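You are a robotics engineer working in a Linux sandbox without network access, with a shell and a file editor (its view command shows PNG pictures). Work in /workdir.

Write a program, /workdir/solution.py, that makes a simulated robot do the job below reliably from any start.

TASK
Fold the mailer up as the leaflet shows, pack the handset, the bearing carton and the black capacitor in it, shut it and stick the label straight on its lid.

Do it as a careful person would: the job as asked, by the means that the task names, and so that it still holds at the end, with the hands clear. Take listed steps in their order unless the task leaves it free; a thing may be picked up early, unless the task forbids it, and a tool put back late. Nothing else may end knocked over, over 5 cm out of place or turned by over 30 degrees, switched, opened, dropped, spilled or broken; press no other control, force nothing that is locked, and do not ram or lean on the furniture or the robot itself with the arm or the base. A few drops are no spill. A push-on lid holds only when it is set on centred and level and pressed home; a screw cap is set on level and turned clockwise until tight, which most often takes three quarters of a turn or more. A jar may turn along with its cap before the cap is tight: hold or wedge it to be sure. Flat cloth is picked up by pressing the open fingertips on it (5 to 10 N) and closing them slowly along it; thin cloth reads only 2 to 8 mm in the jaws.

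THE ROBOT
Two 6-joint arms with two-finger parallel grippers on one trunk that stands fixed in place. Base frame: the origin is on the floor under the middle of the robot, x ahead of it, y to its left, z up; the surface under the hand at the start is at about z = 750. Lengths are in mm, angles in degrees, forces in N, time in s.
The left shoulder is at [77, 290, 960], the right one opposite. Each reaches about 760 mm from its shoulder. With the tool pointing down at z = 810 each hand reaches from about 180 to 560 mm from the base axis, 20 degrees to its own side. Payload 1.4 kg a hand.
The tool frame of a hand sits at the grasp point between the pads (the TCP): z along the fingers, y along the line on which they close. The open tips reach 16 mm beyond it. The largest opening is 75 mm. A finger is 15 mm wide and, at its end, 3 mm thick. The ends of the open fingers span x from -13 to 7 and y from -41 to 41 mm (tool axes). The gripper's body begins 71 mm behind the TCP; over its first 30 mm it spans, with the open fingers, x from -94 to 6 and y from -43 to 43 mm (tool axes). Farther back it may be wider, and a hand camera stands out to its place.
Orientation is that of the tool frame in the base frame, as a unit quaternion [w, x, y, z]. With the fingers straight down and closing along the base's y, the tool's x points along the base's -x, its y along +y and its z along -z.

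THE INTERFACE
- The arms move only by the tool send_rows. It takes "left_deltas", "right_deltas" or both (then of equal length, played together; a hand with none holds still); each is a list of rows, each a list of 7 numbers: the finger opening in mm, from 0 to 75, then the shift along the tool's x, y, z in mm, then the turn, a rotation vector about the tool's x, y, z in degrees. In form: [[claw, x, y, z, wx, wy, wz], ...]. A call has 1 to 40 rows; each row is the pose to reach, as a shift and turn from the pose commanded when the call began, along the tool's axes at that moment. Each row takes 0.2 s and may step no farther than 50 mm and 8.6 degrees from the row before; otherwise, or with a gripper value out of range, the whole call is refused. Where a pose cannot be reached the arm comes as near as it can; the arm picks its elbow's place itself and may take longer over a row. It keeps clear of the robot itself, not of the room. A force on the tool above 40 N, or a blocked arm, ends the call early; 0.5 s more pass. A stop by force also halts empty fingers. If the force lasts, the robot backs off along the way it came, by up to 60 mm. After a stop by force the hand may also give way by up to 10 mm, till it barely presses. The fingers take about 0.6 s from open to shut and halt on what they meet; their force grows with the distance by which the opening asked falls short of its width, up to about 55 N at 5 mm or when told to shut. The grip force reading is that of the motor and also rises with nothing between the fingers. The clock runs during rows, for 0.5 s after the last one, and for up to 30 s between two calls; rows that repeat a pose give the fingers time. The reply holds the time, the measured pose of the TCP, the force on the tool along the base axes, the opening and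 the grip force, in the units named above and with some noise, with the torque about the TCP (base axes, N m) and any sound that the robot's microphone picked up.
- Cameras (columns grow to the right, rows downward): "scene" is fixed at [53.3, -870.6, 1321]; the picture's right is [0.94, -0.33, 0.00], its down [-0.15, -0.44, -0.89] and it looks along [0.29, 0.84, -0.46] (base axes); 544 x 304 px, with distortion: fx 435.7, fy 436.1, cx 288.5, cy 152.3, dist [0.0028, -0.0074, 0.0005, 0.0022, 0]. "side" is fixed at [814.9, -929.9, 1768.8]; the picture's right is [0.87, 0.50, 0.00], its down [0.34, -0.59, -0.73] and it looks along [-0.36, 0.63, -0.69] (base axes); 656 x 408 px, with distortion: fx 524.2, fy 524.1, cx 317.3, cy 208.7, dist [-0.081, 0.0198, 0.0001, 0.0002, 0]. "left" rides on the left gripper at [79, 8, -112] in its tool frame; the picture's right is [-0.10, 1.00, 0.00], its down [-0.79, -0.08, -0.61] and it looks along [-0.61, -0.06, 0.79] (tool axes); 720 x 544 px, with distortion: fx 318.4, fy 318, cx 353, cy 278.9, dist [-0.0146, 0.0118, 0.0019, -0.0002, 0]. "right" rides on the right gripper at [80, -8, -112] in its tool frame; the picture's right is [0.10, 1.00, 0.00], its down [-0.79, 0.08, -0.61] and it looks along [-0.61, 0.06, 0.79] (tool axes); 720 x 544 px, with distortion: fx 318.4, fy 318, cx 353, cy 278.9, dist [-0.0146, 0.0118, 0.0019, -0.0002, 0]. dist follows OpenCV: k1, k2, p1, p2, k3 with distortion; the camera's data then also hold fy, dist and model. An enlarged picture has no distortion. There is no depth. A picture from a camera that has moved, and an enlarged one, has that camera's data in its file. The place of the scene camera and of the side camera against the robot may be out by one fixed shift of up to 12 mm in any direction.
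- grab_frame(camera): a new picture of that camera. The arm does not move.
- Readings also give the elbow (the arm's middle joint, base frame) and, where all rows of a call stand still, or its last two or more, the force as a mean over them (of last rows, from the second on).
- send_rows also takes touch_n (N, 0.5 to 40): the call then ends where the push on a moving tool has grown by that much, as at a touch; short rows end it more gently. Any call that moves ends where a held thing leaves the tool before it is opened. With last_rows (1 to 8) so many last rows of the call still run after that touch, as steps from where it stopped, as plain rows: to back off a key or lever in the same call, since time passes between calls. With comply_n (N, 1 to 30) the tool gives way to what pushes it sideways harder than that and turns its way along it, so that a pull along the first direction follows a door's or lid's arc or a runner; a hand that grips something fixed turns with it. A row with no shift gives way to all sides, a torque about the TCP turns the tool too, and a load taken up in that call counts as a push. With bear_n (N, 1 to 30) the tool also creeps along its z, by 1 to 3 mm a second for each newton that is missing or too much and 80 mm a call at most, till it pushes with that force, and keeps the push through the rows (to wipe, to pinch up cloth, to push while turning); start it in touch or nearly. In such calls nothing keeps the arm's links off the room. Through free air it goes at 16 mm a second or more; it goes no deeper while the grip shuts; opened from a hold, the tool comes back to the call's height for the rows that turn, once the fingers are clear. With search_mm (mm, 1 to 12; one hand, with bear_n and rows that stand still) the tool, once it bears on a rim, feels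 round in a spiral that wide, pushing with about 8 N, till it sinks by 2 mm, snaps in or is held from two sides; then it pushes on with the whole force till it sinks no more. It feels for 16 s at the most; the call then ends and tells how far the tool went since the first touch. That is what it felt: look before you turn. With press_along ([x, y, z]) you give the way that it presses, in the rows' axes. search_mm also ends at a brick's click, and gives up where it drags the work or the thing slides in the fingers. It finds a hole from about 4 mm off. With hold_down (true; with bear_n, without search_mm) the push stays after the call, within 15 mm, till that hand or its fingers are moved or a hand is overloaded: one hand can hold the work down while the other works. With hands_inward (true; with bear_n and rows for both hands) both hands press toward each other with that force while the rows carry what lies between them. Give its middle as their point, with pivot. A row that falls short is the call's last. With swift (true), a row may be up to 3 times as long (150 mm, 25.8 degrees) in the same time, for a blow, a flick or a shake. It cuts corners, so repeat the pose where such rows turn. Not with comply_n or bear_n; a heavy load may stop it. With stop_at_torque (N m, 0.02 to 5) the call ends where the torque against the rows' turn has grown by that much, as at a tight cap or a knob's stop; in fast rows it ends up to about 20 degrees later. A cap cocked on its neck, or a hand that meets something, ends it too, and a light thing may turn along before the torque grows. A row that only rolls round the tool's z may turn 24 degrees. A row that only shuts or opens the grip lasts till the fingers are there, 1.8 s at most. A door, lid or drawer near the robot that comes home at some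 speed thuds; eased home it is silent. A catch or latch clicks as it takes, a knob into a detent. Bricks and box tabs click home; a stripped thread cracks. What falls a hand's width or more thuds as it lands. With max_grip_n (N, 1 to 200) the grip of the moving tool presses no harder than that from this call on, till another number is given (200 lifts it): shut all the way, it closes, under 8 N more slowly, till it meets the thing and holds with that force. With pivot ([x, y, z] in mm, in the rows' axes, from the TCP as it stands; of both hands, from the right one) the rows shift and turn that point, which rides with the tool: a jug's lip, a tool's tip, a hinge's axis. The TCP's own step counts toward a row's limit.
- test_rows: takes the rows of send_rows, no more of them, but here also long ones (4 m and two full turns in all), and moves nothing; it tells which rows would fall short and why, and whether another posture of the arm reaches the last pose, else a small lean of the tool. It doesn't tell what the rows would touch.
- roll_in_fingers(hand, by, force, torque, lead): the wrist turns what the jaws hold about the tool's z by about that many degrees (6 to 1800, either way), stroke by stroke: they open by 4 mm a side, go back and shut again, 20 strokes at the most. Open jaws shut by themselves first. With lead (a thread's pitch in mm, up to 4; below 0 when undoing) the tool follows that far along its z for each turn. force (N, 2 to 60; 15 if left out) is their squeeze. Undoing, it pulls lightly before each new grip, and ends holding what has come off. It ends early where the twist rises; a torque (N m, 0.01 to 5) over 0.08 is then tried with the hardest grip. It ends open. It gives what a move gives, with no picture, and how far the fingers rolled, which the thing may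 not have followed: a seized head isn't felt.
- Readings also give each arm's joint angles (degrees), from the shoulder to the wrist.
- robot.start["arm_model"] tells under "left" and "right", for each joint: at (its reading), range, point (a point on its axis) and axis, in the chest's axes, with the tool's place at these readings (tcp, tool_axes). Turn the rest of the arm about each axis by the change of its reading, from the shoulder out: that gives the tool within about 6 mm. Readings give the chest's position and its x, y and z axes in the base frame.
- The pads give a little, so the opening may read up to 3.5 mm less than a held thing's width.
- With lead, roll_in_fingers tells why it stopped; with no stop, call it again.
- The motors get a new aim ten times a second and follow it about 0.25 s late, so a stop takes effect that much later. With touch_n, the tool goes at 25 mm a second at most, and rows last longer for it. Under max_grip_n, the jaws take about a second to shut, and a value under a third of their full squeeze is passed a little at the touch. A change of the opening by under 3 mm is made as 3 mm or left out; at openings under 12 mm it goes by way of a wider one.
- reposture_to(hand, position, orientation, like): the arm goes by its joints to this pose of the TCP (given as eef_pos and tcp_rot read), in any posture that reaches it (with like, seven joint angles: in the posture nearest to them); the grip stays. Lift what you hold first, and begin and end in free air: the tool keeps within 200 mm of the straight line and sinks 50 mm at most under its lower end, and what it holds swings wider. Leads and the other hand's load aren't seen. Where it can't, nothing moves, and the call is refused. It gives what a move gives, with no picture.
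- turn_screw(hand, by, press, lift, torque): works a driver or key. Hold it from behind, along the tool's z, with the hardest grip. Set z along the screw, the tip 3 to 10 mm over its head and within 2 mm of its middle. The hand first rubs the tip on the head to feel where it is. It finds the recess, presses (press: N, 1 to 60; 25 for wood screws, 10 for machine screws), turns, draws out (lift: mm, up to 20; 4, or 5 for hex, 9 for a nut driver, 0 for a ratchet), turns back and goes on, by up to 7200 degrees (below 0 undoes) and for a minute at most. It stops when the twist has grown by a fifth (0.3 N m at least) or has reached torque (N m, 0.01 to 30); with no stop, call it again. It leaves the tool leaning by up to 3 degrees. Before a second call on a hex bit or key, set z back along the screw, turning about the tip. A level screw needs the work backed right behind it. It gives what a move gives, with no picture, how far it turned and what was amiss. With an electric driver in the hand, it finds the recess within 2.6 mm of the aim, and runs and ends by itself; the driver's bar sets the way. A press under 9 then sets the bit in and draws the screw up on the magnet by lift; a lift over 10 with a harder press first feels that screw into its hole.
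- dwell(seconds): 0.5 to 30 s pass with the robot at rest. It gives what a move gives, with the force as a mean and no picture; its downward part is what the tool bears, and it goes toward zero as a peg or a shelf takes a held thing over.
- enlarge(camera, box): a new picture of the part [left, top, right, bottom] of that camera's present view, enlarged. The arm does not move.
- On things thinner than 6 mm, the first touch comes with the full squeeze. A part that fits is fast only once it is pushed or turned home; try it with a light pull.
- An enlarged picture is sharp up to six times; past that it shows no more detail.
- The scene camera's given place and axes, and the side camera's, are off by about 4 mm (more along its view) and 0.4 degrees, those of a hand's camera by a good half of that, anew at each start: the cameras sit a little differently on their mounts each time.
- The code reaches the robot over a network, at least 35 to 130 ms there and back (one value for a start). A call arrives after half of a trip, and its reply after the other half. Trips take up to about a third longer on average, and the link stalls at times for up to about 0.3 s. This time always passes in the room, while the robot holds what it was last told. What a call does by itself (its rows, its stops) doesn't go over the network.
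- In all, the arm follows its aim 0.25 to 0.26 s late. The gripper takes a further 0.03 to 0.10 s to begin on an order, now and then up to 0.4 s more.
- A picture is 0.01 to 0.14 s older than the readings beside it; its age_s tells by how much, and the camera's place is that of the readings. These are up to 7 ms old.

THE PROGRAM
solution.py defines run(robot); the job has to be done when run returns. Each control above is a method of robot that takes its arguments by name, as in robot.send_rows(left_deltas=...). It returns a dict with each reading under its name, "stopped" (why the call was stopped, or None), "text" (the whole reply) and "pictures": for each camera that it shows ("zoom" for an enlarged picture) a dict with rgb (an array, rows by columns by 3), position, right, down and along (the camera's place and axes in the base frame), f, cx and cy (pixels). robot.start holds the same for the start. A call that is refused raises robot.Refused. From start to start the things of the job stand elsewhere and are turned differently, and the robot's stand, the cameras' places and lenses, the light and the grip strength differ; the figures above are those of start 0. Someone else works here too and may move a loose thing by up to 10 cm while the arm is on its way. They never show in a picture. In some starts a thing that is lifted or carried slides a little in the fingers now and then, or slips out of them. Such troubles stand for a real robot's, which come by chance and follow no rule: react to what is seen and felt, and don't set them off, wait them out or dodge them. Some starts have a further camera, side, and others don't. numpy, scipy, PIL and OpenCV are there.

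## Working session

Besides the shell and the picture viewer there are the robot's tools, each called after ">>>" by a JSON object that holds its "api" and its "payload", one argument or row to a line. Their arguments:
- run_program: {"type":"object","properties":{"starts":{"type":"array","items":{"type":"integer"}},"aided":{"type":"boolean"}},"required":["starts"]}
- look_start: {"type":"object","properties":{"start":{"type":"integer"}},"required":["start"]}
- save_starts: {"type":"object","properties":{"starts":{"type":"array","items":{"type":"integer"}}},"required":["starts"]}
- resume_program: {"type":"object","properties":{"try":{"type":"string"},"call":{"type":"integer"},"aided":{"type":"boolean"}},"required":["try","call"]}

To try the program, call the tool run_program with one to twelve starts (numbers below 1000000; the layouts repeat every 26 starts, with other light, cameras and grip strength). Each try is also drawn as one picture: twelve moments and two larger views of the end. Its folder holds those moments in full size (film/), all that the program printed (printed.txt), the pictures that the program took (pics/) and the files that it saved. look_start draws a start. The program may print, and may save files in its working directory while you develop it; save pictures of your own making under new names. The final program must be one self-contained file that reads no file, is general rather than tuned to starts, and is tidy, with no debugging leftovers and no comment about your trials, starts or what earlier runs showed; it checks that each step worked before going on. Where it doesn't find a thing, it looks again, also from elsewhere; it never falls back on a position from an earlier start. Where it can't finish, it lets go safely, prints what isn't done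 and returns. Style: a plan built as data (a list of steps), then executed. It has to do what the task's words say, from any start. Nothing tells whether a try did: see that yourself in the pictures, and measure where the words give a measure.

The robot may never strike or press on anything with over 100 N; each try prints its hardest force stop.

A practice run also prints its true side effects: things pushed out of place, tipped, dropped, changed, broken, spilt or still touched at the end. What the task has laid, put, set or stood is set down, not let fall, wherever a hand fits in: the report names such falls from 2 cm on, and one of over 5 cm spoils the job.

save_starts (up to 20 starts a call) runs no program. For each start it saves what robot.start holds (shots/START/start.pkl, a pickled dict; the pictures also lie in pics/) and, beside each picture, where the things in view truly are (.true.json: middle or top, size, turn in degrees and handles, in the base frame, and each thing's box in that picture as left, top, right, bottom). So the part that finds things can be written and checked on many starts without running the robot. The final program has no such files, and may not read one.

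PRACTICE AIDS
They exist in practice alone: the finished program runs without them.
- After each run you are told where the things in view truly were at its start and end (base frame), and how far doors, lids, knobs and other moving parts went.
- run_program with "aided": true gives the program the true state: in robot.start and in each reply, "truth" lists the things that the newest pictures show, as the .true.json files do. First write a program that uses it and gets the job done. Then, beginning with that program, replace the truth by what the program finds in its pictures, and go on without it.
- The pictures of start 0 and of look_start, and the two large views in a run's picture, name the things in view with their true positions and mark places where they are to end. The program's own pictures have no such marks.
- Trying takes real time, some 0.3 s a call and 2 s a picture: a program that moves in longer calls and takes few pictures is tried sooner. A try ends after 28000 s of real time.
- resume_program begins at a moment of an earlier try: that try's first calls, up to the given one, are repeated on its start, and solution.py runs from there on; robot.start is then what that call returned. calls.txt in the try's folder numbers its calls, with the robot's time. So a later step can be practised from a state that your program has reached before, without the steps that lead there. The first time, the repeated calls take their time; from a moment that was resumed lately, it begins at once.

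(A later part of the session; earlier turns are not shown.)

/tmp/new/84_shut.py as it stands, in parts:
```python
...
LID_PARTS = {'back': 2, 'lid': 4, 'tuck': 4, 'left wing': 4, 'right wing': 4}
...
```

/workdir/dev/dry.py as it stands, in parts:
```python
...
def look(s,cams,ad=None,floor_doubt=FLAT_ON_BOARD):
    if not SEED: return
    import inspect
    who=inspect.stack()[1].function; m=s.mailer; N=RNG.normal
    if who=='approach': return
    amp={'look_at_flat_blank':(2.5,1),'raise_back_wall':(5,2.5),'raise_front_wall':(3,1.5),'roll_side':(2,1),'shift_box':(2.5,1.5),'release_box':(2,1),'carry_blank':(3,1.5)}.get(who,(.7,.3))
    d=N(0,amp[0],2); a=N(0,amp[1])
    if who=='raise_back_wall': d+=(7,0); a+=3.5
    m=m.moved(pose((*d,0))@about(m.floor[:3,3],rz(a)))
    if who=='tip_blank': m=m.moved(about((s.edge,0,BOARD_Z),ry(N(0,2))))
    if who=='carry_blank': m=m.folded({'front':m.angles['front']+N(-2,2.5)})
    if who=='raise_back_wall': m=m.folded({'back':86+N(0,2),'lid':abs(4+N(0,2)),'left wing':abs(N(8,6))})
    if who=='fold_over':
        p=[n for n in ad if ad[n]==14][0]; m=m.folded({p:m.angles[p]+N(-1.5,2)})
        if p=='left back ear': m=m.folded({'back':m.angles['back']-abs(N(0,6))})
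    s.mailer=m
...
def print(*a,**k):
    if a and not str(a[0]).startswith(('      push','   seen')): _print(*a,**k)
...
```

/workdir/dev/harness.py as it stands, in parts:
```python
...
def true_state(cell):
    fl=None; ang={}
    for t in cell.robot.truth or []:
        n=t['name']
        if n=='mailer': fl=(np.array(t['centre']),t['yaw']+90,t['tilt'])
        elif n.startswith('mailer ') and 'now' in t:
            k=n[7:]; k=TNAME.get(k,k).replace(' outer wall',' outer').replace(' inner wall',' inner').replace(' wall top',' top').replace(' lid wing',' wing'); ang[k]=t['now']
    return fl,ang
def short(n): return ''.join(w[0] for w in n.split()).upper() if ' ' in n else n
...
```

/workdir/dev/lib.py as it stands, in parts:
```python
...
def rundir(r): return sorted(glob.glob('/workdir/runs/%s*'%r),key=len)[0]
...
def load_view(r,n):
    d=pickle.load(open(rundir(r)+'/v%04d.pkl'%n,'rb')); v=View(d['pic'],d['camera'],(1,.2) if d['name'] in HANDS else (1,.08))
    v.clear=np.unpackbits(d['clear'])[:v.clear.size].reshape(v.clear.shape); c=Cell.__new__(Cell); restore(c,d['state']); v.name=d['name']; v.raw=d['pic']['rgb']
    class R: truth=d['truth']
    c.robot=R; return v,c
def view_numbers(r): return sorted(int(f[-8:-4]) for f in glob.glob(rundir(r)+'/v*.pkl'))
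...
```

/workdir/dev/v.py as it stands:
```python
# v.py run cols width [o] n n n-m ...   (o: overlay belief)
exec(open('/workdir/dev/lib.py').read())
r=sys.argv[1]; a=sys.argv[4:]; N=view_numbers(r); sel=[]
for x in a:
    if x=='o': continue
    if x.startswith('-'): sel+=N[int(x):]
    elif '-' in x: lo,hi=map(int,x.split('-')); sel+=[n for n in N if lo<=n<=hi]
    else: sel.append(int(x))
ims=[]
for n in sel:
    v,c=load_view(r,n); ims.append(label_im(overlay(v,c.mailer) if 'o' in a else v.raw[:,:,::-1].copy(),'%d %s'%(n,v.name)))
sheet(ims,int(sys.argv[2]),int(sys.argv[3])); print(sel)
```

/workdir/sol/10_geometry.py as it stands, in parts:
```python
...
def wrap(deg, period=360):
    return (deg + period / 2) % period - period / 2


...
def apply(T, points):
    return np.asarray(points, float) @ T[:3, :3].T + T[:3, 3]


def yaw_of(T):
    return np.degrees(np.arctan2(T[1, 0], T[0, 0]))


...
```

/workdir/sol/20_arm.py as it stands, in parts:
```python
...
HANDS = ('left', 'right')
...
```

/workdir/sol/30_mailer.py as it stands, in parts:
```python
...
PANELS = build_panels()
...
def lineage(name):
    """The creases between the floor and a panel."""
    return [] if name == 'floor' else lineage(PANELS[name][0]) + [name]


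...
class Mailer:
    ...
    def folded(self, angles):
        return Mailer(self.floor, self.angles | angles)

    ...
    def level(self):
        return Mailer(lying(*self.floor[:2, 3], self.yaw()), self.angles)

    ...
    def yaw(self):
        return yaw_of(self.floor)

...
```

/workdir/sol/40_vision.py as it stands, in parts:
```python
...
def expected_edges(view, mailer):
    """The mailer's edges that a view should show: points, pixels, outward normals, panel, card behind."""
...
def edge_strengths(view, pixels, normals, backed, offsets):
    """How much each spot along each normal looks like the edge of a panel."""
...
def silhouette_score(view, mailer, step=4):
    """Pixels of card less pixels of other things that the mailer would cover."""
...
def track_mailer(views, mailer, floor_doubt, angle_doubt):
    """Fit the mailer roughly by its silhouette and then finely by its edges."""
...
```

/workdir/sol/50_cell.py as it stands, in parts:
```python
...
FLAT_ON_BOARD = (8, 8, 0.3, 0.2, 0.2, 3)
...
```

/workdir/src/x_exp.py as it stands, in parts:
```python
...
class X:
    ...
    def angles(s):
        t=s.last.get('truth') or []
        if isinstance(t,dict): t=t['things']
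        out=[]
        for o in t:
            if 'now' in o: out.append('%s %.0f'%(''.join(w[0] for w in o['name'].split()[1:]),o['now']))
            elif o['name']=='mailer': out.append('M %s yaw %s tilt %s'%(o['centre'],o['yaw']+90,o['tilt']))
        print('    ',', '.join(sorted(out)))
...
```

```bash
cd /workdir; cat > dev/g5.py <<'E'
exec(open('/workdir/dev/lib.py').read())
for r in sorted(glob.glob('/workdir/runs/0[78][0-9]_start*')):
    r=r.split('/')[-1]; N=view_numbers(r); f=rundir(r)+'/detail.txt'
    if not os.path.exists(f): f=rundir(r)+'/printed.txt'
    for l in open(f):
        m=re.search(r'\[(\d+) t\d+ (upright)\]',l)
        if not m: continue
        n=int(m[1]); ns=[k for k in N if n-4<=k<n]; V=[load_view(r,k) for k in ns]; c=V[0][1]
        tr=re.search(r'true \[(.*?)\] (\S+)',l); tp=np.array(tr[1].split(),float)[:2]; side='left' if V[0][0].name=='right' else 'right'
        out='%s %d %s prior %s %.1f'%(r,n,[v.name for v,_ in V],c.mailer.floor[:2,3]-tp,c.mailer.yaw()-float(tr[2]))
        for mode in ('old','loose','fixed'):
            vs=[load_view(r,k)[0] for k in ns]
            if mode=='fixed': vs=vs[1:]
            if mode=='loose': st=abs(c.arms[vs[0].name].lead).max(); vs[0].doubt=(1+.4*st,.2+.1*st)
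            mm,sh=track_mailer(vs,c.mailer,(3,3,.3,.2,.2,2),{side+' top':8,side+' inner':8,side+' outer':2})
            out+=' | %s %s %.1f %.2f'%(mode,mm.floor[:2,3]-tp,mm.yaw()-float(tr[2]),sh)
        print(out)
E
python3 dev/g5.py
```

```text
076_start3 364 ['right', 'scene', 'side'] prior [-0.5 -0.1] -0.3 | old [-1.6  5.2] -0.5 0.68 | loose [-1.   6.1] -0.5 0.67 | fixed [-0.1  2.4] -0.5 0.72
076_start3 481 ['right', 'scene', 'side'] prior [ 0.2 -0.4] -0.3 | old [0.3 1.1] -1.1 0.49 | loose [1.4 1.4] -1.1 0.47 | fixed [1.7 1.9] -1.1 0.56
076_start3 643 ['left', 'scene', 'side'] prior [ 0.5 -1.8] 0.1 | old [-0.8 -1.7] -0.4 0.76 | loose [ 0.3 -3.5] -0.4 0.78 | fixed [ 0.7 -2.9] -0.5 0.86
077_start17 641 ['right', 'scene', 'side'] prior [0.  0.9] 0.5 | old [ 2.3 -4.4] -0.4 0.60 | loose [ 1.5 -3.2] -0.4 0.60 | fixed [ 1.8 -3.2] -0.4 0.66
077_start17 804 ['left', 'scene', 'side'] prior [0.5 0.1] -0.8 | old [0.1 0.6] -0.7 0.65 | loose [ 0.2 -1.2] -0.8 0.66 | fixed [ 0.3 -0.8] -0.8 0.69
077_start2 702 ['right', 'scene', 'side'] prior [0.1 0.7] 1.7 | old [ 0.1 -1.8] 0.9 0.46 | loose [ 0.  -1.5] 0.8 0.47 | fixed [ 1.2 -2.9] 0.8 0.44
080_start10 507 ['right', 'scene', 'side'] prior [0.9 2.7] -0.0 | old [5.4 9.3] -1.1 0.47 | loose [6.2 9.6] -1.2 0.48 | fixed [ 6.5 -1.6] -0.8 0.51
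080_start10 642 ['right', 'scene', 'side'] prior [ 0.9 -0.6] -0.7 | old [0.1 2.6] -0.1 0.65 | loose [1.6 3. ] -0.0 0.68 | fixed [ 0.9 -1.8] -0.1 0.80
080_start18 568 ['right', 'scene', 'side'] prior [-0.  -0.2] 0.7 | old [-0.7 -1.2] 0.5 0.62 | loose [0.6 0.2] 0.5 0.64 | fixed [ 0.6 -0.4] 0.5 0.62
080_start2 488 ['right', 'scene', 'side'] prior [0.1 1.1] 0.4 | old [-0.4  1. ] 0.3 0.41 | loose [0.7 2.8] 0.3 0.42 | fixed [1.7 1.9] 0.3 0.32
080_start2 650 ['right', 'scene', 'side'] prior [-0.2  0.2] -0.1 | old [-0.   8.7] -0.0 0.54 | loose [-0.2 11.9] -0.0 0.52 | fixed [-0.1 11.2] -0.0 0.56
```

```bash
cd /workdir; cat > dev/g6.py <<'E'
# collect looks of earlier runs -> dev/looks.pkl
exec(open('/workdir/dev/lib.py').read())
out=[]
class X: pass
for d in sorted(glob.glob('/workdir/runs/07[4-9]_start*')+glob.glob('/workdir/runs/080_start*')):
    r=d.split('/')[-1]; N=view_numbers(r); f=d+'/detail.txt'
    if not os.path.exists(f): f=d+'/printed.txt'
    step=None
    for l in open(f):
        m=re.match(r'== \d+ (\w+) ?(.*?) ?\(call',l)
        if m: step=m[1]; args=m[2].split(); continue
        m=re.match(r'\s+\[(\d+) t\d+ (swept|real|recovered|tilt)',l)
        if not m: continue
        n=int(m[1]); ns=[k for k in N if n-4<k<=n]; tag=m[2]
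        if not ns or ns[-1]!=n: continue
        while len(ns)>1 and ns[1]!=ns[0]+1: ns.pop(0)
        fd=FLAT_ON_BOARD; ad=None
        if tag=='swept':
            fd=(5,5,.6,.6,.6,2.5)
            if step=='raise_front_wall': ad={'back':3,'left front ear':10,'right front ear':10,'front':14}
            if step=='fold_ear': ad={'back':10 if args[1]=='back' else 3,'front':2,'%s %s ear'%tuple(args):14}
            if step=='fold_flap': ad=LID_PARTS|{' '.join(args[1:]):14}
        elif tag=='tilt': fd=(3,3,4,4,4,2); ad={'front':3,args[0]+' outer':2}
        elif tag=='real':
            ad={'raise_back_wall':{'back':10,'lid':6,'left wing':12},'raise_front_wall':{'front':3,'back':3,'left front ear':5,'right front ear':5},'hold_box':{'front':3},
                'shift_box':{'front':3,'back':3,'lid':3},'release_box':{'front':3,'back':3,'lid':3},'release_lid':LID_PARTS,'hold_lid':LID_PARTS,'look_at_box':LID_PARTS|{'front':2},'carry_blank':{'front':5,'back':3,'lid':3}}.get(step)
            if step=='square_back_wall': ad={'back':10,'lid':5,args[0]+' wing':8}
            if step=='roll_side': ad={args[0]+' outer':3,args[0]+' inner':8,'back':2,'lid':3}
            fd={'hold_box':(4,4,.3,.2,.2,2.5),'hold_lid':(3,3,1,1,1,2),'look_at_box':(12,12,.3,.2,.2,6),'carry_blank':(8,8,8,3,3,3)}.get(step,fd)
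        if ad is None: continue
        ang={}; fl=None; names=[]
        for k in ns:
            p=pickle.load(open(d+'/v%04d.pkl'%k,'rb')); c=X(); c.robot=X(); c.robot.truth=p['truth']; a,b=true_state(c); ang.update(b); fl=a or fl; names.append(p['name'])
        while names and names[0] not in HANDS: names.pop(0); ns.pop(0)
        if fl is None or not ns or 'to_world' not in p['state']: continue
        W=p['state']['to_world']; out.append(dict(run=r,ns=ns,step=step+' '+tag,fd=fd,ad=ad,pos=apply(W,fl[0]),yaw=fl[1]+yaw_of(W),ang=ang))
pickle.dump(out,open('/workdir/dev/looks.pkl','wb')); print(len(out)); import collections; print(collections.Counter(o['step'] for o in out))
E
python3 dev/g6.py
cat > dev/g7.py <<'E'
# g7.py [variant.py] : regression of track_mailer
exec(open('/workdir/dev/lib.py').read())
import multiprocessing as mp
cv2.setNumThreads(1)
L=pickle.load(open(os.environ.get('LOOKS','/workdir/dev/looks.pkl'),'rb')); NOSIDE=os.environ.get('NOSIDE')
for a in sys.argv[1:]:
    if a.endswith('.py'): exec(open(a).read())
def load(o):
    V=[load_view(o['run'],k) for k in o['ns']]; c=V[0][1]; vs=[v for v,_ in V if not (NOSIDE and v.name=='side')]
    for v in vs:
        if v.name in HANDS: st=abs(c.arms[v.name].lead).max(); v.doubt=(1+.4*st,.2+.1*st)
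    return vs,(c.mailer.level() if o['fd'][2]<=1 else c.mailer)
def job(o):
    vs,m=load(o); t=time.process_time(); mm,sh=track_mailer(vs,m,o['fd'],o['ad'])
    return mm.floor[:2,3]-o['pos'][:2],wrap(mm.yaw()-o['yaw']),{n:(mm.angles[n]-o['ang'][n],m.angles[n]-o['ang'][n]) for n in o['ad'] if n in o['ang']},sh,time.process_time()-t
if __name__=='__main__':
    R=mp.Pool(2).map(job,L,4); P=np.array([np.linalg.norm(r[0]) for r in R]); A=np.array([abs(e[0]) for r in R for e in r[2].values()]); S=np.array([r[3] for r in R])
    for o,r in zip(L,R):
        if np.linalg.norm(r[0])>4 or any(abs(e[0])>7 for e in r[2].values()) or r[3]<.4: print(o['run'],o['ns'][-1],o['step'],r[0],'%.1f'%r[1],' '.join('%s %.0f(%.0f)'%(short(n),*e) for n,e in r[2].items() if abs(e[0])>4),'share %.2f'%r[3])
    print('n',len(R),'pos median %.1f p90 %.1f >4: %d'%(np.median(P),np.percentile(P,90),(P>4).sum()),'angle median %.1f p90 %.1f >7: %d of %d'%(np.median(A),np.percentile(A,90),(A>7).sum(),len(A)),'share p5 %.2f'%np.percentile(S,5),'cpu %.1f'%np.mean([r[4] for r in R]))
E
export OMP_NUM_THREADS=1; time python3 dev/g7.py
```

```text
178
Counter({'fold_ear swept': 28, 'roll_side tilt': 25, 'hold_box real': 21, 'carry_blank real': 20, 'raise_back_wall real': 20, 'raise_front_wall swept': 16, 'square_back_wall real': 13, 'raise_front_wall real': 10, 'shift_box real': 9, 'roll_side real': 4, 'release_box real': 4, 'fold_flap swept': 3, 'hold_lid real': 2, 'release_lid real': 2, 'look_at_box real': 1})
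076_start3 513 roll_side real [-0.6  1.4] 0.4 LI -10(-2) share 0.67
077_start1 437 fold_ear swept [0.8 8.7] -0.1 back 60(69) share 0.42
077_start11 466 hold_box real [-2.5  3.2] -0.1  share 0.50
080_start10 314 raise_front_wall swept [ 0.6 -0.2] -0.5 LFE 10(1) front 33(4) share 0.64
080_start10 322 raise_front_wall real [ 1.6 -0.2] -0.4 front 37(34) LFE 15(10) share 0.66
080_start10 337 hold_box real [3.4 2.2] -0.3 front -5(-1) share 0.61
080_start9 165 carry_blank real [0.5 0.1] -2.5 back -9(-15) lid 8(2) share 0.86
n 178 pos median 1.1 p90 2.1 >4: 3 angle median 1.0 p90 3.7 >7: 8 of 394 share p5 0.57 cpu 0.4
real	0m38.780s
user	1m14.323s
sys	0m0.985s
```

```bash
cd /workdir; python3 dev/v.py 080_start21 4 480 o 338-341 369-372; cat > dev/g8.py <<'E'
exec(open('/workdir/dev/g7.py').read().split("if __name__")[0])
for r,n,p in (('080_start21',341,'left back ear'),('080_start10',314,'front')):
    o=[o for o in L if o['run']==r and o['ns'][-1]==n][0]; vs,m=load(o); print(r,[v.name for v in vs])
    for a in range(20,131,10):
        mm=m.folded({p:a}); E=[]
        for v in vs:
            pts,px,nn,pan,bk=expected_edges(v,mm); k=np.array([p in lineage(list(PANELS)[i]) for i in pan],bool)
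            s=edge_strengths(v,px[k],nn[k],bk[k],np.arange(-4,4.1,1)).max(1) if k.any() else np.zeros(0); E.append('%d/%d'%((s>9).sum(),len(s)))
        print(a,np.round([silhouette_score(v,mm)-silhouette_score(v,m) for v in vs]),E)
E
python3 dev/g8.py
```

```text
[338, 339, 340, 341, 369, 370, 371, 372]
080_start21 ['left', 'right', 'scene', 'side']
20 [-78.   1.   0.   0.] ['6/27', '9/27', '0/0', '0/0']
30 [-28.   9.   0.   0.] ['15/38', '12/38', '0/0', '7/11']
40 [ 5. 11.  0.  0.] ['24/33', '24/38', '0/0', '7/11']
50 [5. 5. 0. 0.] ['0/0', '25/38', '0/0', '8/11']
60 [0. 1. 0. 0.] ['8/23', '19/38', '0/0', '15/18']
70 [ 0. -3.  0.  0.] ['16/38', '16/38', '0/0', '16/21']
80 [ 0. -3.  0.  0.] ['16/38', '16/38', '0/0', '13/21']
90 [0. 0. 0. 0.] ['15/38', '19/38', '0/0', '13/22']
100 [0. 6. 0. 0.] ['12/38', '25/38', '0/0', '15/21']
110 [ 0. 12.  0.  0.] ['13/38', '24/38', '0/0', '16/21']
120 [0. 8. 0. 0.] ['11/38', '18/38', '0/0', '15/19']
130 [ 0. -6.  0.  0.] ['12/38', '13/38', '0/0', '7/12']
080_start10 ['left', 'right', 'scene', 'side']
20 [ -772. -1189.  -386.  -193.] ['0/6', '0/68', '0/69', '0/25']
30 [ -729. -1036.  -330.  -145.] ['0/23', '0/123', '0/123', '0/37']
40 [-643. -857. -262.  -99.] ['0/24', '0/123', '2/123', '0/31']
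50 [-386. -657. -204.  -68.] ['0/20', '0/123', '2/113', '3/28']
60 [  -9. -391. -110.  -31.] ['0/0', '1/123', '2/79', '3/27']
70 [  -9. -110.  -49.  -10.] ['3/30', '0/0', '0/0', '2/12']
80 [15. -1.  0.  0.] ['7/28', '0/0', '0/0', '0/0']
90 [-7.  0.  0.  0.] ['11/29', '52/116', '51/103', '20/23']
100 [-13.   0.   9.   0.] ['11/29', '31/111', '48/97', '20/41']
110 [11.  0. 11.  0.] ['9/29', '27/102', '62/101', '17/46']
120 [13.  0. 11.  0.] ['13/30', '25/97', '62/98', '20/53']
130 [11.  0. 11.  0.] ['8/54', '24/95', '58/94', '17/54']
```

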